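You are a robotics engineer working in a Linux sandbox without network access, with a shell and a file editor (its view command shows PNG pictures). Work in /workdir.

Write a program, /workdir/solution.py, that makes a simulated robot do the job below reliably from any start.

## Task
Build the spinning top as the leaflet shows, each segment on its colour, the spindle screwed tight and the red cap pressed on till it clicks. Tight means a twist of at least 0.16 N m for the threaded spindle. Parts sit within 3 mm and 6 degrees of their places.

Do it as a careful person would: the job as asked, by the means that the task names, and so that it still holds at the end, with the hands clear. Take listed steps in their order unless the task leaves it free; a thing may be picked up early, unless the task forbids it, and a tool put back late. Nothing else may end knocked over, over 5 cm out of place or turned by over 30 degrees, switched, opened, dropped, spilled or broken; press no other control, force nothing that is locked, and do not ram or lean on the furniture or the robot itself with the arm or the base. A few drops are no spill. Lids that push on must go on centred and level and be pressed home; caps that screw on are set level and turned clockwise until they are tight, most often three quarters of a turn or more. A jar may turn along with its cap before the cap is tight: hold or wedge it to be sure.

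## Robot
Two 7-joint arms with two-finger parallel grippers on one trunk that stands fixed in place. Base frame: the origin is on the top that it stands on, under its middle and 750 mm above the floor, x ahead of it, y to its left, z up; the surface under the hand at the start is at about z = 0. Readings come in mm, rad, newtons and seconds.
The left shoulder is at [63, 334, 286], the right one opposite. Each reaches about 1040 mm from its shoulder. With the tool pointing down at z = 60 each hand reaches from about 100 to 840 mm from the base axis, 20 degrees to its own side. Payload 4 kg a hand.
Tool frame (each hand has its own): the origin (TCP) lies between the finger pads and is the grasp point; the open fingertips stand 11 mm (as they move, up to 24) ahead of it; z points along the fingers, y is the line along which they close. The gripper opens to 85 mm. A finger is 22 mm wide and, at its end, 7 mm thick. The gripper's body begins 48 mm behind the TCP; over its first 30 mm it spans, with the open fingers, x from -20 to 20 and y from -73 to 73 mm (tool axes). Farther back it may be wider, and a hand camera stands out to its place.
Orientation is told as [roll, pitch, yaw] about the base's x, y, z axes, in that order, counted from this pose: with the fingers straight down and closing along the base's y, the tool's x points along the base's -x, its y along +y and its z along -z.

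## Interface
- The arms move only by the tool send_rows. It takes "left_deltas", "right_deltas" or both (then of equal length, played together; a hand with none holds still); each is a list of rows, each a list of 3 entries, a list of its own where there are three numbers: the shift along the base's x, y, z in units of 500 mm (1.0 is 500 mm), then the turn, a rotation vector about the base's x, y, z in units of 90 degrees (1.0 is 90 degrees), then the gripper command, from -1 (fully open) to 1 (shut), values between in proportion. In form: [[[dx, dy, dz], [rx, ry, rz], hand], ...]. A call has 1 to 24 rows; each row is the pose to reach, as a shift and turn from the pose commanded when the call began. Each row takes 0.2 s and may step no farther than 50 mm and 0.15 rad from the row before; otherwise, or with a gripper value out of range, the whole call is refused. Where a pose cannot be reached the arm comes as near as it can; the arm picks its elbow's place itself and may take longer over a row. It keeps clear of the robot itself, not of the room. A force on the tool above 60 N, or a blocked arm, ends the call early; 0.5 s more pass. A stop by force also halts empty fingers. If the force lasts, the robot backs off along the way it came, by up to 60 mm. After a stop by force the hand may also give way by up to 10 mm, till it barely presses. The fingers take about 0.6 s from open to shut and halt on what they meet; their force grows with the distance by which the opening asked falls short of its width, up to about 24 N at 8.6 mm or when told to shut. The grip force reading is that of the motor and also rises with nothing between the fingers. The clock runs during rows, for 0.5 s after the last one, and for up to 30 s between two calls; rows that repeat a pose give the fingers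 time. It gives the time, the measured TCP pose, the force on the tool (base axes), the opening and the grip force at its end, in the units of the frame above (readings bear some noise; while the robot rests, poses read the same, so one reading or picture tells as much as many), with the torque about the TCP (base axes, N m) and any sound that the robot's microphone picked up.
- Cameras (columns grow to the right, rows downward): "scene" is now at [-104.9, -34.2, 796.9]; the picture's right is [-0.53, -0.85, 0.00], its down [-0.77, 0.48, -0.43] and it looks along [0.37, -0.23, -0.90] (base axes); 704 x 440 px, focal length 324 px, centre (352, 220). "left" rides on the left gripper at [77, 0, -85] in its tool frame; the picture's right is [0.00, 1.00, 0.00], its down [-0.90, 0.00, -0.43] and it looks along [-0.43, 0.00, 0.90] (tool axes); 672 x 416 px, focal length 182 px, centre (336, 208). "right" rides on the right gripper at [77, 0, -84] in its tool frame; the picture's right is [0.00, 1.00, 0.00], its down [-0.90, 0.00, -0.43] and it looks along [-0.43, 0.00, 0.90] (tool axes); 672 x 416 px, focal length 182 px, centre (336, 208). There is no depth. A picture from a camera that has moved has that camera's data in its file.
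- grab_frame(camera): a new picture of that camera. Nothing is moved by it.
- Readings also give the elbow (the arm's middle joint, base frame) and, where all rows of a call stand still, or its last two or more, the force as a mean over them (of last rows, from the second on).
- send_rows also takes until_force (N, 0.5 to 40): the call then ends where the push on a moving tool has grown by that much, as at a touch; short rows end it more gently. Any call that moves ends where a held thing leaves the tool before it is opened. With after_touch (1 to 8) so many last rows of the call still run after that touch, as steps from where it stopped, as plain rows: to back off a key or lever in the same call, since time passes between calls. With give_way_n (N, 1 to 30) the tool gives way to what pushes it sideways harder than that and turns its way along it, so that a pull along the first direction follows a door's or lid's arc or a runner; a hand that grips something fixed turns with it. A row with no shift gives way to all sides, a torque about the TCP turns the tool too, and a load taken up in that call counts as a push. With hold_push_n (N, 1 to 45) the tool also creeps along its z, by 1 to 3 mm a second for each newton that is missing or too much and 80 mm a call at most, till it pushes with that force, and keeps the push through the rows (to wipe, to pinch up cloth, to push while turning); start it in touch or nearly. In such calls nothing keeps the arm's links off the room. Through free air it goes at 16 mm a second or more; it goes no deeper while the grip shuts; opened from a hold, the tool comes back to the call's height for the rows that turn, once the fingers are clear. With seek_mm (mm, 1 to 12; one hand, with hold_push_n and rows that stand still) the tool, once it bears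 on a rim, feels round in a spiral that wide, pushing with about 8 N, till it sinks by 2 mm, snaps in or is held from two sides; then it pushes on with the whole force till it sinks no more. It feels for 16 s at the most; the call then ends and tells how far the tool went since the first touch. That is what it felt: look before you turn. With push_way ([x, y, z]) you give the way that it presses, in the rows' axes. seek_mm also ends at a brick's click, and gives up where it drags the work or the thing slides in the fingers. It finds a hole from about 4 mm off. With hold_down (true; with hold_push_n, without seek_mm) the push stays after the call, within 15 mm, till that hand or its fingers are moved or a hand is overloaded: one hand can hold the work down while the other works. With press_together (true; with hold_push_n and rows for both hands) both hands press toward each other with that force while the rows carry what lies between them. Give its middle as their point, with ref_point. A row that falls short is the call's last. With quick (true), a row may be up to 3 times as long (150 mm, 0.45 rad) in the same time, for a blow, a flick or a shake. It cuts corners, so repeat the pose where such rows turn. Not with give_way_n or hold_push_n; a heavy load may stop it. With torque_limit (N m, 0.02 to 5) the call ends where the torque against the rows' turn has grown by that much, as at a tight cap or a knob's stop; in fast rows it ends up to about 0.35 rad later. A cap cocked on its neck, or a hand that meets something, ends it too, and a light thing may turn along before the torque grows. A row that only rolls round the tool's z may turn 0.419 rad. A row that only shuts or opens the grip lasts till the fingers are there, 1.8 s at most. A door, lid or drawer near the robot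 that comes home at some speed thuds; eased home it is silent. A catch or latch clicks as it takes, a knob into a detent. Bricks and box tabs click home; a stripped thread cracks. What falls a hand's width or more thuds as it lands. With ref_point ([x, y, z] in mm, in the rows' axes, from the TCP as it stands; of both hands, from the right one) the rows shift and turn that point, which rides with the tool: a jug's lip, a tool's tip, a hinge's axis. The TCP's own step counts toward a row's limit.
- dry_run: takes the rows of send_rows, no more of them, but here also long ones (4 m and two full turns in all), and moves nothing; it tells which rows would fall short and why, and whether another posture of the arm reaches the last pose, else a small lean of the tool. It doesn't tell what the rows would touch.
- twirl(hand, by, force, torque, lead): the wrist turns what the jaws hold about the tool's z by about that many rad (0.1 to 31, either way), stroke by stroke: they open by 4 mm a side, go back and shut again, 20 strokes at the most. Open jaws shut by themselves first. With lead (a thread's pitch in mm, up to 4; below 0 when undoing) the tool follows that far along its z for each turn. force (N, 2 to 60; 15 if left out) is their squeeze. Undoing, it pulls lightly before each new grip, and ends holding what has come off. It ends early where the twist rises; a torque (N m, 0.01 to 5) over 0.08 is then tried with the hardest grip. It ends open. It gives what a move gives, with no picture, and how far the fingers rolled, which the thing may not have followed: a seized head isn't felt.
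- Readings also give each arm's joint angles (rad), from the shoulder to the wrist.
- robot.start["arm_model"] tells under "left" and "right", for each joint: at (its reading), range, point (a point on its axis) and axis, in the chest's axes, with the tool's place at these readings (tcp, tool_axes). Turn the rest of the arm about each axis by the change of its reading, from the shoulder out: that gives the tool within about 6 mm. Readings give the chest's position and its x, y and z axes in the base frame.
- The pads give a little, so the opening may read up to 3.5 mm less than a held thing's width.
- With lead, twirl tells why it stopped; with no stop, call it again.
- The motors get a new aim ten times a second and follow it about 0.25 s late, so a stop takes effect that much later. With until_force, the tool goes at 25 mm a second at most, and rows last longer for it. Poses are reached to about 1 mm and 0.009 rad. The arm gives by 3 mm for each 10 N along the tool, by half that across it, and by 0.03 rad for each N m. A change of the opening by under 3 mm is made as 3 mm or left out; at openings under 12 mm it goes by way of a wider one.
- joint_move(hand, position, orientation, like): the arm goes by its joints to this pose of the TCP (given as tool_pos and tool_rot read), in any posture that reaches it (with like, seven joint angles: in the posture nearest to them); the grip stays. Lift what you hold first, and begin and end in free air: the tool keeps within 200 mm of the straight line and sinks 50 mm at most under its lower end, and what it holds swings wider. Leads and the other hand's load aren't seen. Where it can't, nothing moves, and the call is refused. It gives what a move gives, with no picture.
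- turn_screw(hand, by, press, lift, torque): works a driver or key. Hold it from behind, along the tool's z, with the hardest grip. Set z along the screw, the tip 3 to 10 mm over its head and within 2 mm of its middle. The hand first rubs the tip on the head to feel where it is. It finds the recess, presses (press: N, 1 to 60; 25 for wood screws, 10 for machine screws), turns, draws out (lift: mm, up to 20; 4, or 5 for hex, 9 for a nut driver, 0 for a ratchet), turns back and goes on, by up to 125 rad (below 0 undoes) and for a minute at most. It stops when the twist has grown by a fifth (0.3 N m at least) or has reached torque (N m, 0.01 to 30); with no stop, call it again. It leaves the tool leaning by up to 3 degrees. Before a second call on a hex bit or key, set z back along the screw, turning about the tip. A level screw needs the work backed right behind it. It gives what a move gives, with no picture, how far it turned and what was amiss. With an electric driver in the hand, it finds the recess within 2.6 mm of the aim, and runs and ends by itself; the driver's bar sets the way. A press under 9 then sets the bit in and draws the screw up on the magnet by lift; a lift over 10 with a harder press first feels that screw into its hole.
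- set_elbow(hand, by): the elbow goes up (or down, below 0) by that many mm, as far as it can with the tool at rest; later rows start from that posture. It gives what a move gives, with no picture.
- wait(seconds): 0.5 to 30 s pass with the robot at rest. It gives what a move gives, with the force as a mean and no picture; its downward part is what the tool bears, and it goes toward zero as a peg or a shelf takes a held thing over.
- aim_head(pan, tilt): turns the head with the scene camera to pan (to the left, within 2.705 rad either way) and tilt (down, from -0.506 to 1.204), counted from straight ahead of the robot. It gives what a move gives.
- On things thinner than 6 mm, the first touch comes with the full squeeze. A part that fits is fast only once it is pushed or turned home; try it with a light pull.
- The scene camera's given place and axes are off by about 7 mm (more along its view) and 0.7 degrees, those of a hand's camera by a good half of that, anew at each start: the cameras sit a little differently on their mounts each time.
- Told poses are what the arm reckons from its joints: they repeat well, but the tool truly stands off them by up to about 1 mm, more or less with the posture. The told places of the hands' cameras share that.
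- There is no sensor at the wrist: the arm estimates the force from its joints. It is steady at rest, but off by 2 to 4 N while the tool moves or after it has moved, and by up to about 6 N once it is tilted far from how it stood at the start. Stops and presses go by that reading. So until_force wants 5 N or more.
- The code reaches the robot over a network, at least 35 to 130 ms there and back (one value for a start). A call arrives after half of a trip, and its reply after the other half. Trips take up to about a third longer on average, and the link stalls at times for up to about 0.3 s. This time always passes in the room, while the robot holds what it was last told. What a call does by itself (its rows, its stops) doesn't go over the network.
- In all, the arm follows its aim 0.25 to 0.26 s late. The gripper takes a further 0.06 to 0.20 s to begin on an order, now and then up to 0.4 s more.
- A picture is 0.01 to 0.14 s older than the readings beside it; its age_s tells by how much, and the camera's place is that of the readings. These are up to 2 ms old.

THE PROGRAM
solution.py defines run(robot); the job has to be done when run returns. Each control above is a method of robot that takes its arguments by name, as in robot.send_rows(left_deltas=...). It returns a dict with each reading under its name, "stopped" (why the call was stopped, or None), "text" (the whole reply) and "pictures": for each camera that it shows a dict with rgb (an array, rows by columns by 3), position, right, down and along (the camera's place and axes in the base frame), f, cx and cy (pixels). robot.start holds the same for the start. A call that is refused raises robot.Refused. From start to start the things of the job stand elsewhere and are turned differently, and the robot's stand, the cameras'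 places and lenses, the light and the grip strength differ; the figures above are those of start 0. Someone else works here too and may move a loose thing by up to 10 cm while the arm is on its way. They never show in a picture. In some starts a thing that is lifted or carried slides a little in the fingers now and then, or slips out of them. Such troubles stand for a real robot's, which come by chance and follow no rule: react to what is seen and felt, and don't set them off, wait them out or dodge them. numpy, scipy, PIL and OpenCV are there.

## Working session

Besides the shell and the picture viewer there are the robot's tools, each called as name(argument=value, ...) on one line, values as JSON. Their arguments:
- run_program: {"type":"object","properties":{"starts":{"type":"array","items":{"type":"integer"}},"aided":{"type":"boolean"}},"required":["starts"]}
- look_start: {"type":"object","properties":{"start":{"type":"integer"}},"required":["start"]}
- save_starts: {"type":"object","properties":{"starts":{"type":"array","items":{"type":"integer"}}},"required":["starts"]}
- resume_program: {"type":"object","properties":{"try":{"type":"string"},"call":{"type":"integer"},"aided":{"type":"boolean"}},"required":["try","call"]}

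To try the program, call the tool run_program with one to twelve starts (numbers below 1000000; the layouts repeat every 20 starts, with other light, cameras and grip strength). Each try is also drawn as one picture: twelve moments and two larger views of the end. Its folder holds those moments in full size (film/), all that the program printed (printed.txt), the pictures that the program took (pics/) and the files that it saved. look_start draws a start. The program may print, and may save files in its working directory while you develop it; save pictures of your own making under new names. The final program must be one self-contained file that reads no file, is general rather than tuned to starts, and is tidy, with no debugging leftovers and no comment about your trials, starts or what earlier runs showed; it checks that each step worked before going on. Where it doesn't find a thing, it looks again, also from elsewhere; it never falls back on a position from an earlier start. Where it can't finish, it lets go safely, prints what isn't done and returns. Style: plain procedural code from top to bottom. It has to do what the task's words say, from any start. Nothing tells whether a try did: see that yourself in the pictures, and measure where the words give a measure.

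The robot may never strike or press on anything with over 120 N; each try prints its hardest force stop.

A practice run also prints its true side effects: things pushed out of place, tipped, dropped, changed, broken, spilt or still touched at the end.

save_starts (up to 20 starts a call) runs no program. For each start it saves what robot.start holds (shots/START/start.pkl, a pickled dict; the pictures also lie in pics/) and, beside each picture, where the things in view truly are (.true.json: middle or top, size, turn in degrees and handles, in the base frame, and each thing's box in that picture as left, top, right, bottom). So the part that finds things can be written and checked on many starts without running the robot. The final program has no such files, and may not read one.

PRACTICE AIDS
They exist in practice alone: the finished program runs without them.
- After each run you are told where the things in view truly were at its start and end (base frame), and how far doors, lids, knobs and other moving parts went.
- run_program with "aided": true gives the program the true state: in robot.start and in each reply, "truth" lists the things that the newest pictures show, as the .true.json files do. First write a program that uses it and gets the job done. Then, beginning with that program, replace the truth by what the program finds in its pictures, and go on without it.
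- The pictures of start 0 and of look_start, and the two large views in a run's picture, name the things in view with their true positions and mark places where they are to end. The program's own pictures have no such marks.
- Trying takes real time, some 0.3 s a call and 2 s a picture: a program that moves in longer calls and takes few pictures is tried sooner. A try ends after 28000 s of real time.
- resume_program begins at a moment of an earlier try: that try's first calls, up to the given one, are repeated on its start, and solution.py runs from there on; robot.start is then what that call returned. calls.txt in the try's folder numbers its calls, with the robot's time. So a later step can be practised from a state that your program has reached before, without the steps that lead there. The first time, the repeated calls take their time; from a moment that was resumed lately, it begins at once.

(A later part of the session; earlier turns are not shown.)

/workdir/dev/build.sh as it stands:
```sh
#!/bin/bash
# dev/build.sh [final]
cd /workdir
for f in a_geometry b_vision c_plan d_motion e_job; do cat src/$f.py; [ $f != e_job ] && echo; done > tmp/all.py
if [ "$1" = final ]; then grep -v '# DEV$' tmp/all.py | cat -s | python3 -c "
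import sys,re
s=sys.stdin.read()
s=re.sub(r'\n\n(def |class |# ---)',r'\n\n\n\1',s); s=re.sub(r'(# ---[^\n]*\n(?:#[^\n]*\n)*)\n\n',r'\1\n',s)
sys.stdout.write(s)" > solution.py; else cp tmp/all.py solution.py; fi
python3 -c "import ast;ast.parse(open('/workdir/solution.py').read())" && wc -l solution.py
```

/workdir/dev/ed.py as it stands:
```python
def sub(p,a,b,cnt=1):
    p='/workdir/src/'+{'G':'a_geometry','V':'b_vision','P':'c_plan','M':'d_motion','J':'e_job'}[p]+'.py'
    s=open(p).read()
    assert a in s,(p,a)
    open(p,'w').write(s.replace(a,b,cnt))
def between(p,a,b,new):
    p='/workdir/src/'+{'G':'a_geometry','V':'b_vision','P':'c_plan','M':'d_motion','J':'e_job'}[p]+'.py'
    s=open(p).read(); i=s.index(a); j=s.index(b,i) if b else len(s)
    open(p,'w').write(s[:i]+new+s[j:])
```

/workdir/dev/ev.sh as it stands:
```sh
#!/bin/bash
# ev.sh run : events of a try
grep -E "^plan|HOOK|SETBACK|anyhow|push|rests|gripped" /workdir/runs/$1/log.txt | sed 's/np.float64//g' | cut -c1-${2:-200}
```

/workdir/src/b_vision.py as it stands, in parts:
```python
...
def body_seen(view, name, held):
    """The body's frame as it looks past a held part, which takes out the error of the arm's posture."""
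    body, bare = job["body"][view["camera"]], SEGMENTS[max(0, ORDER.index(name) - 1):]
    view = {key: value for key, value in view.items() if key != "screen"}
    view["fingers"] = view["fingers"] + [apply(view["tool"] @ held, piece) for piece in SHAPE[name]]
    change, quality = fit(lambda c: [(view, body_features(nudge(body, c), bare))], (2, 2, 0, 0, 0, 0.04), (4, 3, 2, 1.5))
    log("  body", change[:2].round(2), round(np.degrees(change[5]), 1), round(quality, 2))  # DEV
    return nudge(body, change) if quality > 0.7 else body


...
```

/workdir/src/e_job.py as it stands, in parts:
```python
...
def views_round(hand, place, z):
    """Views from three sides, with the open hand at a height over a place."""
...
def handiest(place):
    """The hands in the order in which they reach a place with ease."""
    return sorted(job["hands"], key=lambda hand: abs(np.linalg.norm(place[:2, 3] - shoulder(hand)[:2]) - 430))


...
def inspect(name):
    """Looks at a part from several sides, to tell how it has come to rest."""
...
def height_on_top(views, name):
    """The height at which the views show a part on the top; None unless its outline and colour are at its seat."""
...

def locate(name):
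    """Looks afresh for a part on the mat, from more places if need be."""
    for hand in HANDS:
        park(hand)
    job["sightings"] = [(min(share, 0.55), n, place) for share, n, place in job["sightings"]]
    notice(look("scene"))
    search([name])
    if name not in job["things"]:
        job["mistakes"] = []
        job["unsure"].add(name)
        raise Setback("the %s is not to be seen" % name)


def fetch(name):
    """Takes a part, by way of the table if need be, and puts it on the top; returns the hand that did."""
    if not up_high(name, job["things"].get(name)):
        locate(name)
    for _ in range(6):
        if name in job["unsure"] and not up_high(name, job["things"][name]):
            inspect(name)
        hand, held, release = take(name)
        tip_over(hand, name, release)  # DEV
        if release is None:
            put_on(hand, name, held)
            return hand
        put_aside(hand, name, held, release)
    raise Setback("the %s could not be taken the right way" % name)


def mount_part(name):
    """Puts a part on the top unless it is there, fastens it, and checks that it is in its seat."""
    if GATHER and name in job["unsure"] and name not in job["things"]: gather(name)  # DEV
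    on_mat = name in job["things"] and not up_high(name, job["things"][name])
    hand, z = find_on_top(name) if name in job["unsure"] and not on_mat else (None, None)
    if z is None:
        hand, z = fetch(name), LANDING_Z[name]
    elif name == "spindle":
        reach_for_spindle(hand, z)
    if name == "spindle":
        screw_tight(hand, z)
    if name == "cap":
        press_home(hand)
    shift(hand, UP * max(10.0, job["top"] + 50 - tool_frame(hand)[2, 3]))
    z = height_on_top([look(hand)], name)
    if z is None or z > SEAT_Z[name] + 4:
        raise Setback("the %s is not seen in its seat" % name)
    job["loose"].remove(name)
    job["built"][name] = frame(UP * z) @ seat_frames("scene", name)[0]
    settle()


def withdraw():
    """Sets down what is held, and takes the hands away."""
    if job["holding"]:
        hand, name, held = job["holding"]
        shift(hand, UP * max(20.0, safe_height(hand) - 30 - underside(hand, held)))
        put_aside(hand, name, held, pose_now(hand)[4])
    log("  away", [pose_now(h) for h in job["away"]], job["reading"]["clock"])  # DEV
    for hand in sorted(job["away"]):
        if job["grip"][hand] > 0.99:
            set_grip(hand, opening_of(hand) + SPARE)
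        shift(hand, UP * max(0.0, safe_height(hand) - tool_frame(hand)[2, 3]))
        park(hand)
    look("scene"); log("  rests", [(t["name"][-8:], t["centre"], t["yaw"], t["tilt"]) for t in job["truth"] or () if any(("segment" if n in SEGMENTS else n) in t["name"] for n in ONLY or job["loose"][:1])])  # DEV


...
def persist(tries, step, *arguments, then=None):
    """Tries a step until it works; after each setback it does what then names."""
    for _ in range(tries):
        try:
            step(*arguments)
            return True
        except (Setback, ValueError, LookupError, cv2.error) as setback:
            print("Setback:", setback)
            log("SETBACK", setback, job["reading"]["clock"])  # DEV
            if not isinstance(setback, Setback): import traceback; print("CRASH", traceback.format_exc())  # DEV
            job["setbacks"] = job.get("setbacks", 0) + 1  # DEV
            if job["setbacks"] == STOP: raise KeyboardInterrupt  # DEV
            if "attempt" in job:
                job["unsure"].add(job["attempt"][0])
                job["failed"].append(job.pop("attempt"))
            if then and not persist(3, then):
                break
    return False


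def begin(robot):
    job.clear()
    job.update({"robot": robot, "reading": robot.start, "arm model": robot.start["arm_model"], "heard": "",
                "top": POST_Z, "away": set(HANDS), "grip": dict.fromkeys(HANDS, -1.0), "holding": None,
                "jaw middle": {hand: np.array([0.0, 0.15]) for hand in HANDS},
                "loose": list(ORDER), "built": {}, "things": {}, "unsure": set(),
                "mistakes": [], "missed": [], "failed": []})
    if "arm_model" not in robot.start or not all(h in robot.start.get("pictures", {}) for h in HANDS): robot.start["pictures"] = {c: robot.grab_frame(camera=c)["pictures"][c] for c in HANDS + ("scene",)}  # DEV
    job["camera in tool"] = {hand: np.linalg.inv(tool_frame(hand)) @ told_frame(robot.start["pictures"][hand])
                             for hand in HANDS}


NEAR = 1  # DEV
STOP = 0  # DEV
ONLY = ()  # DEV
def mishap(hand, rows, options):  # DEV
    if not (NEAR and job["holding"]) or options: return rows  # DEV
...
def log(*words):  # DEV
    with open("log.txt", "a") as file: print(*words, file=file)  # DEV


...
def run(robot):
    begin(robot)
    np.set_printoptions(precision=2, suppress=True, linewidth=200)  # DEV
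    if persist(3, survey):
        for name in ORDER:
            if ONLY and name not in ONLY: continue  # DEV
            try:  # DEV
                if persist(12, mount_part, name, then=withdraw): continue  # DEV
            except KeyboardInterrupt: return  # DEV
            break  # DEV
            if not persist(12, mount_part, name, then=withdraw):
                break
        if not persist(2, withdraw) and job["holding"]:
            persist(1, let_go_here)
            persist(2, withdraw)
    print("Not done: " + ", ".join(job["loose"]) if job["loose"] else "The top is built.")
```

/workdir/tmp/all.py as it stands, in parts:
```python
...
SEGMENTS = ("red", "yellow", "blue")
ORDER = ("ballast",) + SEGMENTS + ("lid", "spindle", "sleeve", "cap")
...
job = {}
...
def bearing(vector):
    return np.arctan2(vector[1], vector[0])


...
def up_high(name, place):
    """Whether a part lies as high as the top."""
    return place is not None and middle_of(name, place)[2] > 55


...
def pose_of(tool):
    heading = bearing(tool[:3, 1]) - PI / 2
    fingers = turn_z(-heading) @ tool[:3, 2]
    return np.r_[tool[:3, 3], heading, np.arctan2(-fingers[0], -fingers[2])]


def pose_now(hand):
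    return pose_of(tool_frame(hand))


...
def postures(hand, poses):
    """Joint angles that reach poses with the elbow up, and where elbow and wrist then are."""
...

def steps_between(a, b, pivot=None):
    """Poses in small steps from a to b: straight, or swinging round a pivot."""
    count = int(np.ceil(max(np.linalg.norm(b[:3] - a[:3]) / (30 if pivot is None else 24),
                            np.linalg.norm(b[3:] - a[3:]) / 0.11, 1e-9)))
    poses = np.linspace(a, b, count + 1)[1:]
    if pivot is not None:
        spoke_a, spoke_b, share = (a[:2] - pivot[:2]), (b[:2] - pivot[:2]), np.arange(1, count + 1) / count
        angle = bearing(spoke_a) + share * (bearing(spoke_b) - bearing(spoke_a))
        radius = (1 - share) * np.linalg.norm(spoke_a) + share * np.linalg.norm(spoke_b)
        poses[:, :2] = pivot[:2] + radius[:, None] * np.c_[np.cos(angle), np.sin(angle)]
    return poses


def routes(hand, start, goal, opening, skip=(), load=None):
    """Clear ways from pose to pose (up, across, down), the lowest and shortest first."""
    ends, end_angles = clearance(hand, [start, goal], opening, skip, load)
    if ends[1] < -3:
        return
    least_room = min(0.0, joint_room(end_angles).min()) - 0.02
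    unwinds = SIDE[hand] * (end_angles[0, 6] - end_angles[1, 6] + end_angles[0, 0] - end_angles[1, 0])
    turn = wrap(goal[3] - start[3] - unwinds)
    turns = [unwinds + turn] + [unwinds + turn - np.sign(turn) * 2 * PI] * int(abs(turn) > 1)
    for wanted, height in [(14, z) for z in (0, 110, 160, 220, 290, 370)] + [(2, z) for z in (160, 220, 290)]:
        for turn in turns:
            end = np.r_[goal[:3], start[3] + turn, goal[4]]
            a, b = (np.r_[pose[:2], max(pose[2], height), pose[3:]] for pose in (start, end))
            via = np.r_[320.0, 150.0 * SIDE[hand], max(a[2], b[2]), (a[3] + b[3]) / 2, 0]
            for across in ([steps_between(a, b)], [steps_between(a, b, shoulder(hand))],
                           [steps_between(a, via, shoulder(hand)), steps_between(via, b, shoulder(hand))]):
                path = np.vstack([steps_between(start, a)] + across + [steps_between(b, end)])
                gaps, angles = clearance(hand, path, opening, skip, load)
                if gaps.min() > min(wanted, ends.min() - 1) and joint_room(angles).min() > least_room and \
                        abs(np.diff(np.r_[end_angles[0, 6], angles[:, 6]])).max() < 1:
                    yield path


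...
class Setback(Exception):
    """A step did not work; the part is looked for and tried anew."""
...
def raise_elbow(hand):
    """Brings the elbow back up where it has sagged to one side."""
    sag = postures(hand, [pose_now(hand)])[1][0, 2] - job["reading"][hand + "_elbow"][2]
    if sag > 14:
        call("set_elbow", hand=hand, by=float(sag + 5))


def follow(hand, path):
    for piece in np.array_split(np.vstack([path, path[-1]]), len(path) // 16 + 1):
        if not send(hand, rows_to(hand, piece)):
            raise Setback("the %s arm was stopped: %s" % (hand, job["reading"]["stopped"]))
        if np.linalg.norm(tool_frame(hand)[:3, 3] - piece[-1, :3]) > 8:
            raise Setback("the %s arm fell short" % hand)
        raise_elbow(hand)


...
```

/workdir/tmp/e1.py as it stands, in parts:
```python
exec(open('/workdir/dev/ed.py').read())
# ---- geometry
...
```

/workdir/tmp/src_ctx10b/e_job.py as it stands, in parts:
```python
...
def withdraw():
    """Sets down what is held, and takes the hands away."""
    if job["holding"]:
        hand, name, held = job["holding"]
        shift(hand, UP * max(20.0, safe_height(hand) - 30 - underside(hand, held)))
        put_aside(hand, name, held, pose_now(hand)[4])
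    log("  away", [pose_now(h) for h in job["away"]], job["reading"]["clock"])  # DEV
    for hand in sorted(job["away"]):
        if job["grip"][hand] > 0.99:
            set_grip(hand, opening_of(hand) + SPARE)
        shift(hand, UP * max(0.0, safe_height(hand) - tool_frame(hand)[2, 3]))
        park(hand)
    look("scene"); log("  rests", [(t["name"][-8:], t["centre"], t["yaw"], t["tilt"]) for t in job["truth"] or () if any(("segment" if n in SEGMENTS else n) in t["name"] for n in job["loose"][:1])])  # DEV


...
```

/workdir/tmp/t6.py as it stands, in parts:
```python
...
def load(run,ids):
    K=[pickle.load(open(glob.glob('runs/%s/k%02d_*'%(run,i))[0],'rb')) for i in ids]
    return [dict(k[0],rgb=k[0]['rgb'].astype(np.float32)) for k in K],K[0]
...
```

```bash
cd /workdir && grep -A22 "plan ballast left 180 -26 70" runs/044_start13/log.txt | cut -c1-200; awk '$2>155 && $2<182' runs/044_start13/calls.txt | cut -c1-120; ls runs/044_start13/film; cat > tmp/t.py <<'E'
exec(open('/workdir/dev/lib.py').read())
v,n,p,b=pickle.load(open(sorted(glob.glob('runs/044_start13/k*ballast_grip.pkl'))[1],'rb')); print(b['mat'],b['leaflet'],pose_of(v['tool']))
E
python3 tmp/t.py
```

```text
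plan ballast left 180 -26 70 [305.2, -87.61, 100.49, 1.73, -0.45]
  gripped 43.3 22.5 [0.6 1.  0.1]
  held [-2.66 -0.68 17.68] 0.18 ('TRUE', [1.3, 1.2, 1.6], 90, -3.4)
    > send_rows [('the left upper arm leant on something, up to 18 N', ''), ('stops so far', 1)] 170.0
SETBACK the left arm was stopped: stopped in row 9 (left hand): the arm was blocked (upper arm on something outside); the commanded pose is now the measured one 170.0
    > send_rows [('the left upper arm leant on something, up to 16 N', ''), ('stops so far', 1)] 170.7
    > send_rows [('stops so far', 1)] 175.1
    > set_elbow [('stops so far', 1)] 176.7
  aside [578.59 190.9   24.63   1.31   0.95]
  hold 43.3 0.10 0.32 [ 2.1  0.1 -1.5] [0. 0. 0.] 176.7 ('TRUE', [0.4, 1.0, 1.5], 10, 46.3) SLID
    > send_rows [('stops so far', 1)] 177.5
    > send_rows [('stops so far', 1)] 178.3
    > send_rows [('stops so far', 1)] 179.0
    > send_rows [('stops so far', 1)] 181.6
  down [ 0.21  0.9  -2.63] [-1.2  0.8 -1.5] False
    > send_rows [('stops so far', 1)] 182.5
    > send_rows [('stops so far', 1)] 184.3
    > send_rows [('stops so far', 1)] 185.5
  away [array([584.7 , 214.6 ,  99.3 ,   1.31,   0.95])] 185.5
    > send_rows [('stops so far', 1)] 186.2
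    > send_rows [('stops so far', 1)] 189.2
    > send_rows [('stops so far', 1)] 192.2
  rests [('t weight', [575.0, 174.0, 13.0], -158.0, 0)]
92 158.7 s send_rows
93 160.4 s send_rows
94 160.4 s grab_frame
95 161.8 s send_rows
96 164.5 s dry_run
97 167.7 s send_rows
98 170.0 s send_rows
99 170.7 s send_rows
100 173.3 s dry_run
101 175.1 s send_rows
102 176.7 s set_elbow
103 176.7 s grab_frame
104 177.5 s send_rows
105 178.3 s send_rows
106 179.0 s send_rows
107 181.6 s send_rows
00_0s.png
01_75s.png
02_192s.png
03_324s.png
04_467s.png
05_629s.png
06_840s.png
07_1166s.png
08_1382s.png
09_1480s.png
10_1665s.png
11_1811s.png
[ -48.32  741.68 -694.28  575.72] [ 533.68 -142.28   -0.04] [306.   -87.6  101.    -4.55  -0.45]
```

```bash
cd /workdir && cp -r src tmp/src_ctx10c && python3 - <<'E'
exec(open('/workdir/dev/ed.py').read())
between('P','def steps_between(a, b, pivot=None):','def routes(','''def steps_between(a, b, pivot=None):
    """Poses in small steps from a to b: straight, or swinging round a pivot."""
    length = np.linalg.norm(b[:3] - a[:3])
    if pivot is not None:
        spokes = np.array([a[:2], b[:2]]) - pivot[:2]
        angles, radii = bearing(spokes.T), np.linalg.norm(spokes, axis=1)
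        length = max(1.25 * length, radii.max() * abs(angles[1] - angles[0]))
    count = int(np.ceil(max(length / 30, np.linalg.norm(b[3:] - a[3:]) / 0.11, 1e-9)))
    poses = np.linspace(a, b, count + 1)
    if pivot is not None:
        angle, radius = np.linspace(*angles, count + 1), np.linspace(*radii, count + 1)
        poses[:, :2] = pivot[:2] + radius[:, None] * np.c_[np.cos(angle), np.sin(angle)]
    return poses[1:]


''')
sub('M','''    for piece in np.array_split(np.vstack([path, path[-1]]), len(path) // 16 + 1):''','''    """Goes along a path piece by piece; the pieces are short where the hand leans, as the elbow then sags fast."""
    rows = 6 if abs(path[:, 4]).max() > 0.3 else 16
    for piece in np.array_split(np.vstack([path, path[-1]]), len(path) // rows + 1):''')
sub('M','''    if sag > 14:
''','''    if hand == "left" and job["mat"][3] - job["reading"]["left_elbow"][1] < 150: log("  elbow", round(job["mat"][3] - job["reading"]["left_elbow"][1]), round(job["mat"][3] - postures(hand, [pose_now(hand)])[1][0, 1]), round(sag), pose_now(hand))  # DEV
    if sag > 14:
''')
sub('V','''job["body"][view["camera"]], SEGMENTS[max(0, ORDER.index(name) - 1):]''','''job["body"][view["camera"]], [colour for colour in SEGMENTS if colour in job["loose"]]''')
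sub('J','''def locate(name):''','''def check_segments():
    """After a mishap, looks whether the segments are still in their seats; one that is not is loose again."""
    fitted, hand = [name for name in SEGMENTS if name in job["built"]], handiest(job["body"]["scene"])[0]
    needed = job["mishap"] and fitted and "lid" in job["loose"]
    views, job["mishap"] = views_round(hand, job["body"][hand], job["top"] + 44) if needed else [], False
    for name in fitted if views else ():
        if height_on_top(views, name) is None:
            del job["built"][name]
            job["unsure"].add(name)
    if any(name not in job["built"] for name in fitted):
        job["loose"] = [name for name in ORDER if name not in job["built"]]
        raise Setback("a segment has been knocked out of its seat")


def locate(name):''')
sub('J','''        if name in job["unsure"] and not up_high(name, job["things"][name]):
            inspect(name)
''','''        if not up_high(name, job["things"][name]):
            check_segments()
            if name in job["unsure"]:
                inspect(name)
''')
sub('J','''def mount_part(name):
    """Puts a part on the top unless it is there, fastens it, and checks that it is in its seat."""
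''','''def mount_next():
    """Puts the next part on the top unless it is there, fastens it, and checks that it is in its seat."""
    name = job["loose"][0]
''')
sub('J','''            print("Setback:", setback)
''','''            print("Setback:", setback)
            job["mishap"] = True
''')
sub('J','''"mistakes": [], "missed": [], "failed": []})''','''"mishap": False, "mistakes": [], "missed": [], "failed": []})''')
between('J','''        for name in ORDER:
            if ONLY''','''        if not persist(2, withdraw) and''','''        for _ in range(2 * len(ORDER)):
            if not job["loose"] or not persist(12, mount_next, then=withdraw):
                break
''')
sub('J','''ONLY = ()  # DEV
''','')
sub('J','''for n in ONLY or job["loose"][:1])])''','''for n in job["loose"][:1])])''')
sub('J','''STOP = 0  # DEV
''','')
sub('J','''            job["setbacks"] = job.get("setbacks", 0) + 1  # DEV
            if job["setbacks"] == STOP: raise KeyboardInterrupt  # DEV
''','')
E
sed -n '/^def check_segments/,/^def withdraw/p' src/e_job.py | grep -v 'DEV$'; grep -n 'job\["attempt"\]\|"attempt"' src/e_job.py
```

```text
def check_segments():
    """After a mishap, looks whether the segments are still in their seats; one that is not is loose again."""
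    fitted, hand = [name for name in SEGMENTS if name in job["built"]], handiest(job["body"]["scene"])[0]
    needed = job["mishap"] and fitted and "lid" in job["loose"]
    views, job["mishap"] = views_round(hand, job["body"][hand], job["top"] + 44) if needed else [], False
    for name in fitted if views else ():
        if height_on_top(views, name) is None:
            del job["built"][name]
            job["unsure"].add(name)
    if any(name not in job["built"] for name in fitted):
        job["loose"] = [name for name in ORDER if name not in job["built"]]
        raise Setback("a segment has been knocked out of its seat")


def locate(name):
    """Looks afresh for a part on the mat, from more places if need be."""
    for hand in HANDS:
        park(hand)
    job["sightings"] = [(min(share, 0.55), n, place) for share, n, place in job["sightings"]]
    notice(look("scene"))
    search([name])
    if name not in job["things"]:
        job["mistakes"] = []
        job["unsure"].add(name)
        raise Setback("the %s is not to be seen" % name)


def fetch(name):
    """Takes a part, by way of the table if need be, and puts it on the top; returns the hand that did."""
    if not up_high(name, job["things"].get(name)):
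        locate(name)
    for _ in range(6):
        if not up_high(name, job["things"][name]):
            check_segments()
            if name in job["unsure"]:
                inspect(name)
        hand, held, release = take(name)
        if release is None:
            put_on(hand, name, held)
            return hand
        put_aside(hand, name, held, release)
    raise Setback("the %s could not be taken the right way" % name)


def mount_next():
    """Puts the next part on the top unless it is there, fastens it, and checks that it is in its seat."""
    name = job["loose"][0]
    on_mat = name in job["things"] and not up_high(name, job["things"][name])
    hand, z = find_on_top(name) if name in job["unsure"] and not on_mat else (None, None)
    if z is None:
        hand, z = fetch(name), LANDING_Z[name]
    elif name == "spindle":
        reach_for_spindle(hand, z)
    if name == "spindle":
        screw_tight(hand, z)
    if name == "cap":
        press_home(hand)
    shift(hand, UP * max(10.0, job["top"] + 50 - tool_frame(hand)[2, 3]))
    z = height_on_top([look(hand)], name)
    if z is None or z > SEAT_Z[name] + 4:
        raise Setback("the %s is not seen in its seat" % name)
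    job["loose"].remove(name)
    job["built"][name] = frame(UP * z) @ seat_frames("scene", name)[0]
    settle()


def withdraw():
218:            job["attempt"] = (name, hand, pose[3])
249:        job["attempt"] = (name, hand, pose[3])
269:        job["failed"].append(job["attempt"])
616:            if "attempt" in job:
617:                job["unsure"].add(job["attempt"][0])
618:                job["failed"].append(job.pop("attempt"))
```

```bash
cd /workdir && python3 - <<'E'
exec(open('/workdir/dev/ed.py').read())
between('J','def check_segments():','def locate(','''def check_segments():
    """After a mishap, looks whether the segments are still in their seats; one that is not is loose again."""
    fitted = [name for name in SEGMENTS if name in job["built"]]
    if not (job["mishap"] and fitted and "lid" in job["loose"]):
        return
    hand, job["mishap"] = handiest(job["body"]["scene"])[0], False
    views = views_round(hand, job["body"][hand], job["top"] + 44)
    knocked = [name for name in fitted if views and height_on_top(views, name) is None]
    if knocked:
        job["built"] = {name: place for name, place in job["built"].items() if name not in knocked}
        job["loose"] = [name for name in ORDER if name not in job["built"]]
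        job["unsure"].update(knocked)
        raise Setback("a segment has been knocked out of its seat")


''')
E
dev/build.sh
```

```text
2118 solution.py
```

run_program(starts=[10,0,2,6,7,18,19], aided=true)

```text
start 10: the program ran to its end; ended at 3171 s after 1772 calls; force stops 0; side effects: none; picture: runs/045_start10/film.png
truly, at the start (base frame, mm): ballast weight middle [22.0, 174.0, 13.0], turned 8.0 degrees; colour segment middle [259.0, 217.0, 10.0], turned -3.0 degrees; colour segment middle [132.0, 235.0, 10.0], turned -70.0 degrees; colour segment middle [203.0, 102.0, 10.0], turned -90.0 degrees; dome lid middle [264.0, -422.0, 18.0], turned -169.0 degrees; grip sleeve middle [-68.0, -240.0, 19.0], turned 8.0 degrees; threaded spindle middle [102.0, -126.0, 10.0], turned -97.0 degrees; end cap middle [184.0, -286.0, 11.0], turned 52.0 degrees; leaflet middle [418.0, 40.0, 133.0], turned -96.0 degrees; spinning top body middle [143.0, 10.0, 62.0], turned -90.0 degrees
truly, at the end (base frame, mm): colour segment middle [142.0, -20.0, 74.0], turned -89.0 degrees; colour segment middle [169.0, 25.0, 74.0], turned 31.0 degrees; colour segment middle [117.0, 25.0, 74.0], turned 150.0 degrees; dome lid middle [143.0, 10.0, 86.0], turned 30.0 degrees; grip sleeve middle [322.0, 82.0, 21.0], turned 174.0 degrees; threaded spindle middle [143.0, 10.0, 137.0], turned -123.0 degrees; end cap middle [184.0, -286.0, 11.0], turned 52.0 degrees; wafer cone middle [237.0, -732.0, 49.0], turned -90.0 degrees; wafer cone middle [237.0, -800.0, 49.0], turned -90.0 degrees; wafer rim middle [127.0, -715.0, 9.0], turned -98.0 degrees; wooden cone stand middle [237.0, -800.0, 33.0], turned -90.0 degrees
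Setback: the ballast slipped out of the fingers
Setback: the red slipped out of the fingers
Setback: the yellow slipped out of the fingers
Setback: the blue slipped out of the fingers
Setback: the blue slipped out of the fingers
Setback: the blue is not in the grip
Setback: the blue is not in the grip
Setback: the blue is not in the grip
Setback: the blue is not in the grip
Setback: the blue is not in the grip
Setback: the lid slipped out of the fingers
Setback: the spindle slipped out of the fingers
Setback: the sleeve slipped out of the fingers
Setback: no way to grip the sleeve was found
Setback: no way to grip the sleeve was found
Setback: no way to grip the sleeve was found
Setback: no way to grip the sleeve was found
Setback: no way to grip the sleeve was found
Setback: no way to grip the sleeve was found
Setback: no way to grip the sleeve was found
Setback: no way to grip the sleeve was found
Setback: no way to grip the sleeve was found
Setback: no way to grip the sleeve was found
Setback: no way to grip the sleeve was found
Not done: sleeve, cap

start 0: the program ran to its end; ended at 1683 s after 960 calls; force stops 0; side effects: none; picture: runs/045_start0/film.png
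truly, at the start (base frame, mm): ballast weight middle [348.0, -49.0, 13.0], turned 8.0 degrees; colour segment middle [109.0, 35.0, 10.0], turned 129.0 degrees; colour segment middle [283.0, 63.0, 10.0], turned 38.0 degrees; colour segment middle [93.0, -158.0, 10.0], turned 132.0 degrees; dome lid middle [347.0, -358.0, 18.0], turned 121.0 degrees; grip sleeve middle [179.0, -634.0, 19.0], turned -9.0 degrees; threaded spindle middle [487.0, -425.0, 10.0], turned -148.0 degrees; end cap middle [239.0, -639.0, 11.0], turned 13.0 degrees; leaflet middle [550.0, -91.0, 133.0], turned -88.0 degrees; spinning top body middle [293.0, -190.0, 62.0], turned -90.0 degrees
truly, at the end (base frame, mm): ballast weight middle [293.0, -190.0, 68.0], turned 128.0 degrees; colour segment middle [293.0, -220.0, 74.0], turned -89.0 degrees; colour segment middle [318.0, -175.0, 74.0], turned 30.0 degrees; colour segment middle [267.0, -175.0, 74.0], turned 150.0 degrees; dome lid middle [293.0, -190.0, 86.0], turned 150.0 degrees; grip sleeve middle [294.0, -190.0, 139.0], turned -141.0 degrees; threaded spindle middle [293.0, -190.0, 137.0], turned -91.0 degrees; end cap middle [293.0, -190.0, 172.0], turned -121.0 degrees
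Setback: the red slipped out of the fingers
Setback: the yellow slipped out of the fingers
Setback: the lid slipped out of the fingers
Setback: the spindle's nut is not between the fingers
Setback: the cap is not where it was seen
The top is built.

start 2: the program ran to its end; ended at 2845 s after 1728 calls; force stops 0; side effects: none; picture: runs/045_start2/film.png
truly, at the start (base frame, mm): ballast weight middle [387.0, 185.0, 13.0], turned -157.0 degrees; colour segment middle [422.0, 286.0, 10.0], turned 49.0 degrees; colour segment middle [185.0, 346.0, 10.0], turned -138.0 degrees; colour segment middle [62.0, 122.0, 10.0], turned -140.0 degrees; dome lid middle [338.0, -146.0, 18.0], turned -53.0 degrees; grip sleeve middle [284.0, 114.0, 19.0], turned 17.0 degrees; threaded spindle middle [106.0, -106.0, 10.0], turned 26.0 degrees; end cap middle [366.0, -344.0, 11.0], turned 107.0 degrees; spinning top body middle [293.0, 10.0, 62.0], turned -90.0 degrees; leaflet middle [537.0, -25.0, 133.0], turned -90.0 degrees
truly, at the end (base frame, mm): colour segment middle [294.0, -20.0, 74.0], turned -90.0 degrees; colour segment middle [319.0, 25.0, 74.0], turned 30.0 degrees; colour segment middle [267.0, 24.0, 74.0], turned 150.0 degrees; dome lid middle [293.0, 10.0, 86.0], turned 150.0 degrees; grip sleeve middle [293.0, 10.0, 139.0], turned 89.0 degrees; threaded spindle middle [293.0, 10.0, 137.0], turned 68.0 degrees; end cap middle [293.0, 10.0, 172.0], turned 151.0 degrees; wafer cone middle [387.0, -732.0, 49.0], turned -90.0 degrees; wafer rim middle [277.0, -715.0, 9.0], turned -98.0 degrees; wafer cone middle [387.0, -800.0, 49.0], turned -90.0 degrees
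Setback: the ballast slipped out of the fingers
Setback: the ballast is not where it was seen
Setback: the ballast slipped out of the fingers
Setback: the red slipped out of the fingers
Setback: the red slipped out of the fingers
Setback: the lid slipped out of the fingers
Setback: the lid slipped out of the fingers
Setback: the spindle does not go down into its seat
Setback: the sleeve slipped out of the fingers
Setback: the sleeve slipped out of the fingers
Setback: the sleeve slipped out of the fingers
Setback: the sleeve slipped out of the fingers
Setback: no way to grip the sleeve was found
Setback: the cap slipped out of the fingers
Setback: the cap slipped out of the fingers
Setback: the cap slipped out of the fingers
The top is built.

start 6: the program ran to its end; ended at 1936 s after 1367 calls; force stops 0; side effects: spin piece on the floor; picture: runs/045_start6/film.png
truly, at the start (base frame, mm): ballast weight middle [170.0, 300.0, 13.0], turned 121.0 degrees; colour segment middle [329.0, 473.0, 10.0], turned 143.0 degrees; colour segment middle [95.0, 197.0, 10.0], turned -172.0 degrees; colour segment middle [298.0, 255.0, 10.0], turned 95.0 degrees; dome lid middle [528.0, -287.0, 18.0], turned -90.0 degrees; grip sleeve middle [325.0, -168.0, 19.0], turned -144.0 degrees; threaded spindle middle [219.0, -21.0, 10.0], turned 111.0 degrees; end cap middle [246.0, -141.0, 11.0], turned -32.0 degrees; leaflet middle [518.0, 162.0, 133.0], turned -79.0 degrees; spinning top body middle [293.0, 60.0, 62.0], turned -90.0 degrees
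truly, at the end (base frame, mm): ballast weight middle [293.0, 60.0, 68.0], turned -178.0 degrees; colour segment middle [293.0, 30.0, 74.0], turned -90.0 degrees; colour segment middle [-165.0, 283.0, -740.0], turned 61.0 degrees; colour segment middle [298.0, 255.0, 10.0], turned 95.0 degrees; dome lid middle [528.0, -287.0, 18.0], turned -90.0 degrees; grip sleeve middle [325.0, -168.0, 19.0], turned -144.0 degrees; threaded spindle middle [219.0, -21.0, 10.0], turned 111.0 degrees; end cap middle [246.0, -141.0, 11.0], turned -32.0 degrees; wafer cone middle [387.0, -682.0, 49.0], turned -90.0 degrees; wafer rim middle [277.0, -665.0, 9.0], turned -98.0 degrees; wafer cone middle [387.0, -750.0, 49.0], turned -90.0 degrees; wooden cone stand middle [387.0, -750.0, 33.0], turned -90.0 degrees; wafer cone middle [387.0, -818.0, 49.0], turned -90.0 degrees
Setback: the ballast slipped out of the fingers
Setback: the red slipped out of the fingers
Setback: no way to grip the red was found
Setback: the yellow is not where it was seen
Setback: the yellow is not to be seen
Setback: the yellow is not to be seen
Setback: the yellow is not to be seen
Setback: the yellow is not to be seen
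Setback: the yellow is not to be seen
Setback: the yellow is not to be seen
Setback: the yellow is not to be seen
Setback: the yellow is not to be seen
Setback: the yellow is not to be seen
Setback: the yellow is not to be seen
Setback: the yellow is not to be seen
Not done: yellow, blue, lid, spindle, sleeve, cap

start 7: the program ran to its end; ended at 2019 s after 1112 calls; force stops 0; side effects: none; picture: runs/045_start7/film.png
truly, at the start (base frame, mm): ballast weight middle [273.0, 209.0, 13.0], turned -172.0 degrees; colour segment middle [173.0, 201.0, 10.0], turned -148.0 degrees; colour segment middle [275.0, 311.0, 10.0], turned 57.0 degrees; colour segment middle [225.0, 419.0, 10.0], turned 60.0 degrees; dome lid middle [129.0, -113.0, 18.0], turned 115.0 degrees; grip sleeve middle [257.0, -250.0, 19.0], turned 111.0 degrees; threaded spindle middle [346.0, -83.0, 10.0], turned -22.0 degrees; end cap middle [148.0, -309.0, 11.0], turned 69.0 degrees; leaflet middle [516.0, 62.0, 133.0], turned -89.0 degrees; spinning top body middle [243.0, 60.0, 62.0], turned -90.0 degrees
truly, at the end (base frame, mm): colour segment middle [243.0, 31.0, 74.0], turned -90.0 degrees; colour segment middle [269.0, 76.0, 74.0], turned 30.0 degrees; colour segment middle [218.0, 75.0, 74.0], turned 151.0 degrees; dome lid middle [243.0, 60.0, 86.0], turned 30.0 degrees; grip sleeve middle [243.0, 60.0, 139.0], turned 87.0 degrees; threaded spindle middle [243.0, 60.0, 137.0], turned 133.0 degrees; end cap middle [243.0, 60.0, 172.0], turned 106.0 degrees; wafer cone middle [337.0, -682.0, 49.0], turned -90.0 degrees; wafer cone middle [337.0, -750.0, 49.0], turned -90.0 degrees; wafer rim middle [227.0, -665.0, 9.0], turned -98.0 degrees;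 wooden cone stand middle [337.0, -750.0, 33.0], turned -90.0 degrees; wafer cone middle [337.0, -818.0, 49.0], turned -90.0 degrees
Setback: the ballast slipped out of the fingers
Setback: the red slipped out of the fingers
Setback: the lid slipped out of the fingers
Setback: the spindle slipped out of the fingers
Setback: the sleeve slipped out of the fingers
Setback: the cap slipped out of the fingers
The top is built.

start 18: the program ran to its end; ended at 1615 s after 929 calls; force stops 0; side effects: none; picture: runs/045_start18/film.png
truly, at the start (base frame, mm): ballast weight middle [224.0, 96.0, 13.0], turned -137.0 degrees; colour segment middle [177.0, 192.0, 10.0], turned 2.0 degrees; colour segment middle [396.0, 231.0, 10.0], turned 136.0 degrees; colour segment middle [351.0, 123.0, 10.0], turned 155.0 degrees; dome lid middle [71.0, -166.0, 18.0], turned -28.0 degrees; grip sleeve middle [279.0, -157.0, 19.0], turned 70.0 degrees; threaded spindle middle [482.0, -400.0, 10.0], turned -33.0 degrees; end cap middle [333.0, -313.0, 11.0], turned 137.0 degrees; leaflet middle [553.0, 54.0, 133.0], turned -91.0 degrees; spinning top body middle [293.0, -40.0, 62.0], turned -90.0 degrees
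truly, at the end (base frame, mm): ballast weight middle [293.0, -41.0, 68.0], turned 88.0 degrees; colour segment middle [294.0, -70.0, 74.0], turned -90.0 degrees; colour segment middle [319.0, -25.0, 74.0], turned 30.0 degrees; colour segment middle [268.0, -25.0, 74.0], turned 150.0 degrees; dome lid middle [293.0, -40.0, 86.0], turned 149.0 degrees; grip sleeve middle [293.0, -40.0, 139.0], turned 127.0 degrees; threaded spindle middle [293.0, -40.0, 137.0], turned 49.0 degrees; end cap middle [293.0, -40.0, 172.0], turned 62.0 degrees; wafer cone middle [387.0, -782.0, 49.0], turned -90.0 degrees; wafer rim middle [277.0, -765.0, 9.0], turned -98.0 degrees
Setback: the red slipped out of the fingers
Setback: the lid slipped out of the fingers
Setback: the spindle slipped out of the fingers
Setback: the sleeve slipped out of the fingers
Setback: the cap slipped out of the fingers
The top is built.

start 19: the program ran to its end; ended at 2097 s after 1237 calls; force stops 0; side effects: none; picture: runs/045_start19/film.png
truly, at the start (base frame, mm): ballast weight middle [370.0, -145.0, 13.0], turned 52.0 degrees; colour segment middle [449.0, 408.0, 10.0], turned 111.0 degrees; colour segment middle [402.0, 24.0, 10.0], turned 179.0 degrees; colour segment middle [303.0, 168.0, 10.0], turned 94.0 degrees; dome lid middle [61.0, -114.0, 18.0], turned 177.0 degrees; grip sleeve middle [275.0, -411.0, 19.0], turned -20.0 degrees; threaded spindle middle [242.0, -111.0, 10.0], turned 161.0 degrees; end cap middle [159.0, -254.0, 11.0], turned 65.0 degrees; leaflet middle [536.0, 99.0, 133.0], turned -91.0 degrees; spinning top body middle [293.0, 10.0, 62.0], turned -90.0 degrees; wafer cone middle [387.0, -732.0, 49.0], turned -90.0 degrees
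truly, at the end (base frame, mm): ballast weight middle [293.0, 10.0, 68.0], turned -65.0 degrees; colour segment middle [293.0, -20.0, 74.0], turned -90.0 degrees; colour segment middle [318.0, 25.0, 74.0], turned 30.0 degrees; colour segment middle [267.0, 25.0, 74.0], turned 150.0 degrees; dome lid middle [293.0, 10.0, 86.0], turned -91.0 degrees; grip sleeve middle [294.0, 10.0, 139.0], turned 179.0 degrees; threaded spindle middle [293.0, 10.0, 137.0], turned -128.0 degrees; end cap middle [293.0, 10.0, 172.0], turned 38.0 degrees; wafer cone middle [387.0, -732.0, 49.0], turned -90.0 degrees; wafer rim middle [277.0, -715.0, 9.0], turned -98.0 degrees; wafer cone middle [387.0, -800.0, 49.0], turned -90.0 degrees
Setback: the ballast slipped out of the fingers
Setback: the red slipped out of the fingers
Setback: the yellow slipped out of the fingers
Setback: the lid slipped out of the fingers
Setback: the spindle slipped out of the fingers
Setback: the sleeve slipped out of the fingers
Setback: the sleeve slipped out of the fingers
Setback: the cap slipped out of the fingers
The top is built.
```

```bash
cd /workdir && ls && grep -n "NEAR" src/*.py | head && cat dev/build.sh && wc -l src/*.py
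```

```text
dev
pics
runs
shots
solution.py
src
start0
tmp
src/b_vision.py:54:def sample(image, pixels, blend=cv2.INTER_LINEAR):
src/b_vision.py:143:    mat = sample(colours(view)["mat"].astype(np.uint8), project(view, grid), cv2.INTER_NEAREST)
src/b_vision.py:210:    free = (sample(np.uint8(~view["hidden"]), pixels, cv2.INTER_NEAREST) > 0) & searchable(view, grid, near, within)
src/b_vision.py:322:        keep &= sample(1 - view["screen"], spots[None], cv2.INTER_NEAREST)[0] > 0
src/e_job.py:637:NEAR = 1  # DEV
src/e_job.py:639:    if not (NEAR and job["holding"]) or options: return rows  # DEV
src/e_job.py:642:    if ORDER.index(name) < job.setdefault("first drop", dice.choice(FIRST)) or drops.count(name) >= NEAR: return rows  # DEV
#!/bin/bash
# dev/build.sh [final]
cd /workdir
for f in a_geometry b_vision c_plan d_motion e_job; do cat src/$f.py; [ $f != e_job ] && echo; done > tmp/all.py
if [ "$1" = final ]; then grep -v '# DEV$' tmp/all.py | cat -s | python3 -c "
import sys,re
s=sys.stdin.read()
s=re.sub(r'\n\n(def |class |# ---)',r'\n\n\n\1',s); s=re.sub(r'(# ---[^\n]*\n(?:#[^\n]*\n)*)\n\n',r'\1\n',s)
sys.stdout.write(s)" > solution.py; else cp tmp/all.py solution.py; fi
python3 -c "import ast;ast.parse(open('/workdir/solution.py').read())" && wc -l solution.py
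   222 src/a_geometry.py
   569 src/b_vision.py
   429 src/c_plan.py
   174 src/d_motion.py
   720 src/e_job.py
  2114 total
```

```bash
cd /workdir && dev/ev.sh 045_start6 200 | head -120
```

```text
plan ballast right 135 0 fit [166.99, 301.6, 34.4, 2.26, 0.0]
  gripped 18.9 23.7 [ 1.1  1.5 -0.2]
  HOOK ballast 58.0
SETBACK the ballast slipped out of the fingers 121.8
  rests [('t weight', [23.0, 173.0, 15.0], 16.0, 124)]
  anyhow ballast [(0.99, 0.31, 168), (0.97, 0.28, 167), (0.95, 0.27, 10), (0.93, 0.26, 3)] [258.1   77.59  49.77] ('TRUE', [23.0, 173.0, 15.0], 16.0, 124)
  anyhow ballast [(0.16, 0.35, 102), (0.12, 0.31, 100), (0.1, 0.29, 102), (0.04, 0.34, 86)] [ 25.65 174.15   3.41] ('TRUE', [23.0, 173.0, 15.0], 16.0, 124)
plan ballast right 180 0 0 [29.4, 168.91, 29.14, 5.84, 0.0]
plan ballast left 0 -30 -30 [35.63, 165.18, 31.67, 2.66, -0.52]
  gripped 43.7 23.9 [ 1.5 -0.7  2.6]
  anyhow ballast [(-0.02, 0.44, 84), (-0.05, 0.4, 84), (-0.06, 0.39, 83), (-0.09, 0.37, 83)] [ 365.86 -272.03   -5.17] ('TRUE', [363.0, -274.0, 14.0], -113.0, 123)
plan ballast right 180 -30 70 [361.56, -272.58, 31.67, 3.05, -0.53]
  gripped 43.1 23.4 [1.3 1.1 1.4]
plan ballast right 0 0 fit [574.16, -449.84, 34.4, -1.83, 0.0]
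  gripped 18.9 23.4 [ 0.9 -0.6  1.8]
plan red left 180 0 fit [330.4, 475.13, 34.0, -0.49, 0.0]
  gripped 12.1 23.9 [ 0.3 -0.6  1.4]
  HOOK red 72.0
SETBACK the red slipped out of the fingers 488.0
  rests [(' segment', [315.0, 145.0, 13.0], 160.0, 136), (' segment', [-165.0, 283.0, -740.0], 61.0, 0), (' segment', [298.0, 255.0, 10.0], 95.0, 0)]
  anyhow red [(1.47, 0.73, 136), (1.14, 0.45, 135), (1.06, 0.39, 136), (1.03, 0.36, 44)] [317.54 144.06   9.9 ] ('TRUE', [315.0, 145.0, 13.0], 160.0, 136)
  anyhow red [(1.54, 0.65, 137), (1.52, 0.65, 137), (1.48, 0.57, 42), (1.46, 0.57, 43)] [318.2  142.96  10.59] ('TRUE', [315.0, 145.0, 13.0], 160.0, 136)
  push red right [289.36 151.24  29.53  -1.57  -0.35] [77.  0.  0.]
  pushed [76.84 -0.94  0.37 -0.    0.  ] [1.3 0.1 1. ]
SETBACK no way to grip the red was found 590.8
  rests [(' segment', [391.0, 153.0, 13.0], 160.0, 129), (' segment', [-165.0, 283.0, -740.0], 61.0, 0), (' segment', [298.0, 255.0, 10.0], 95.0, 0)]
plan red left 90 15 15 [395.4, 140.93, 49.17, 4.37, 0.26]
  gripped 10.8 23.9 [-0.6 -2.7  4. ]
plan red right 0 45 -45 [350.56, 478.04, 23.94, -2.42, 0.79]
  gripped 12.1 24.0 [ 0.8 -1.3  1.3]
plan red right 0 0 fit [364.39, -280.81, 34.0, 0.69, 0.0]
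  gripped 12.1 23.5 [0.4 0.1 0.9]
plan yellow right -17 0 fit [96.93, 197.12, 34.0, -3.33, 0.0]
SETBACK the yellow is not where it was seen 849.4
  rests [(' segment', [293.0, 30.0, 74.0], -90.0, 0), (' segment', [-165.0, 283.0, -740.0], 61.0, 0), (' segment', [298.0, 255.0, 10.0], 95.0, 0)]
  anyhow yellow [(-0.43, 0.17, 88), (-0.47, 0.13, 84), (-0.48, 0.11, 88), (-0.49, 0.09, 85)] [259.17  73.35  48.51] ('TRUE', [293.0, 30.0, 74.0], -90.0, 0)
SETBACK the yellow is not to be seen 962.2
  rests [(' segment', [293.0, 30.0, 74.0], -90.0, 0), (' segment', [-165.0, 283.0, -740.0], 61.0, 0), (' segment', [298.0, 255.0, 10.0], 95.0, 0)]
  anyhow yellow [(-0.41, 0.17, 85), (-0.41, 0.13, 85), (-0.45, 0.14, 85), (-0.47, 0.09, 87)] [257.71  73.57  45.89] ('TRUE', [293.0, 30.0, 74.0], -90.0, 0)
SETBACK the yellow is not to be seen 1058.5
  rests [(' segment', [293.0, 30.0, 74.0], -90.0, 0), (' segment', [-165.0, 283.0, -740.0], 61.0, 0), (' segment', [298.0, 255.0, 10.0], 95.0, 0)]
  anyhow yellow [(-0.39, 0.15, 88), (-0.43, 0.13, 83), (-0.45, 0.1, 87), (-0.48, 0.06, 88)] [254.77  74.67  50.61] ('TRUE', [293.0, 30.0, 74.0], -90.0, 0)
SETBACK the yellow is not to be seen 1155.6
  rests [(' segment', [293.0, 30.0, 74.0], -90.0, 0), (' segment', [-165.0, 283.0, -740.0], 61.0, 0), (' segment', [298.0, 255.0, 10.0], 95.0, 0)]
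  anyhow yellow [(-0.4, 0.2, 82), (-0.46, 0.15, 87), (-0.47, 0.13, 84), (-0.5, 0.08, 86)] [255.92  74.46  48.13] ('TRUE', [293.0, 30.0, 74.0], -90.0, 0)
SETBACK the yellow is not to be seen 1252.9
  rests [(' segment', [293.0, 30.0, 74.0], -90.0, 0), (' segment', [-165.0, 283.0, -740.0], 61.0, 0), (' segment', [298.0, 255.0, 10.0], 95.0, 0)]
  anyhow yellow [(-0.43, 0.14, 84), (-0.46, 0.12, 86), (-0.48, 0.09, 88), (-0.5, 0.08, 88)] [257.99  74.    46.75] ('TRUE', [293.0, 30.0, 74.0], -90.0, 0)
SETBACK the yellow is not to be seen 1350.1
  rests [(' segment', [293.0, 30.0, 74.0], -90.0, 0), (' segment', [-165.0, 283.0, -740.0], 61.0, 0), (' segment', [298.0, 255.0, 10.0], 95.0, 0)]
  anyhow yellow [(-0.37, 0.2, 82), (-0.42, 0.15, 85), (-0.45, 0.11, 86), (-0.46, 0.11, 87)] [256.48  74.64  48.11] ('TRUE', [293.0, 30.0, 74.0], -90.0, 0)
SETBACK the yellow is not to be seen 1448.0
  rests [(' segment', [293.0, 30.0, 74.0], -90.0, 0), (' segment', [-165.0, 283.0, -740.0], 61.0, 0), (' segment', [298.0, 255.0, 10.0], 95.0, 0)]
  anyhow yellow [(-0.42, 0.18, 85), (-0.44, 0.16, 87), (-0.51, 0.11, 87), (-0.54, 0.06, 86)] [257.72  72.91  49.21] ('TRUE', [293.0, 30.0, 74.0], -90.0, 0)
SETBACK the yellow is not to be seen 1546.5
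  rests [(' segment', [293.0, 30.0, 74.0], -90.0, 0), (' segment', [-165.0, 283.0, -740.0], 61.0, 0), (' segment', [298.0, 255.0, 10.0], 95.0, 0)]
  anyhow yellow [(-0.42, 0.14, 88), (-0.44, 0.11, 86), (-0.45, 0.11, 86), (-0.46, 0.1, 86)] [255.12  73.7   52.05] ('TRUE', [293.0, 30.0, 74.0], -90.0, 0)
SETBACK the yellow is not to be seen 1643.3
  rests [(' segment', [293.0, 30.0, 74.0], -90.0, 0), (' segment', [-165.0, 283.0, -740.0], 61.0, 0), (' segment', [298.0, 255.0, 10.0], 95.0, 0)]
  anyhow yellow [(-0.38, 0.17, 86), (-0.39, 0.15, 84), (-0.44, 0.09, 89), (-0.55, 0.11, 92)] [260.19  76.21  43.34] ('TRUE', [293.0, 30.0, 74.0], -90.0, 0)
SETBACK the yellow is not to be seen 1740.8
  rests [(' segment', [293.0, 30.0, 74.0], -90.0, 0), (' segment', [-165.0, 283.0, -740.0], 61.0, 0), (' segment', [298.0, 255.0, 10.0], 95.0, 0)]
  anyhow yellow [(-0.43, 0.14, 86), (-0.45, 0.12, 94), (-0.47, 0.09, 82), (-0.5, 0.06, 88)] [256.67  73.52  47.72] ('TRUE', [293.0, 30.0, 74.0], -90.0, 0)
SETBACK the yellow is not to be seen 1840.0
  rests [(' segment', [293.0, 30.0, 74.0], -90.0, 0), (' segment', [-165.0, 283.0, -740.0], 61.0, 0), (' segment', [298.0, 255.0, 10.0], 95.0, 0)]
  anyhow yellow [(-0.39, 0.14, 88), (-0.39, 0.12, 83), (-0.42, 0.11, 84), (-0.47, 0.09, 86)] [258.89  75.03  47.47] ('TRUE', [293.0, 30.0, 74.0], -90.0, 0)
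SETBACK the yellow is not to be seen 1936.1
  rests [(' segment', [293.0, 30.0, 74.0], -90.0, 0), (' segment', [-165.0, 283.0, -740.0], 61.0, 0), (' segment', [298.0, 255.0, 10.0], 95.0, 0)]
  rests [(' segment', [293.0, 30.0, 74.0], -90.0, 0), (' segment', [-165.0, 283.0, -740.0], 61.0, 0), (' segment', [298.0, 255.0, 10.0], 95.0, 0)]
```

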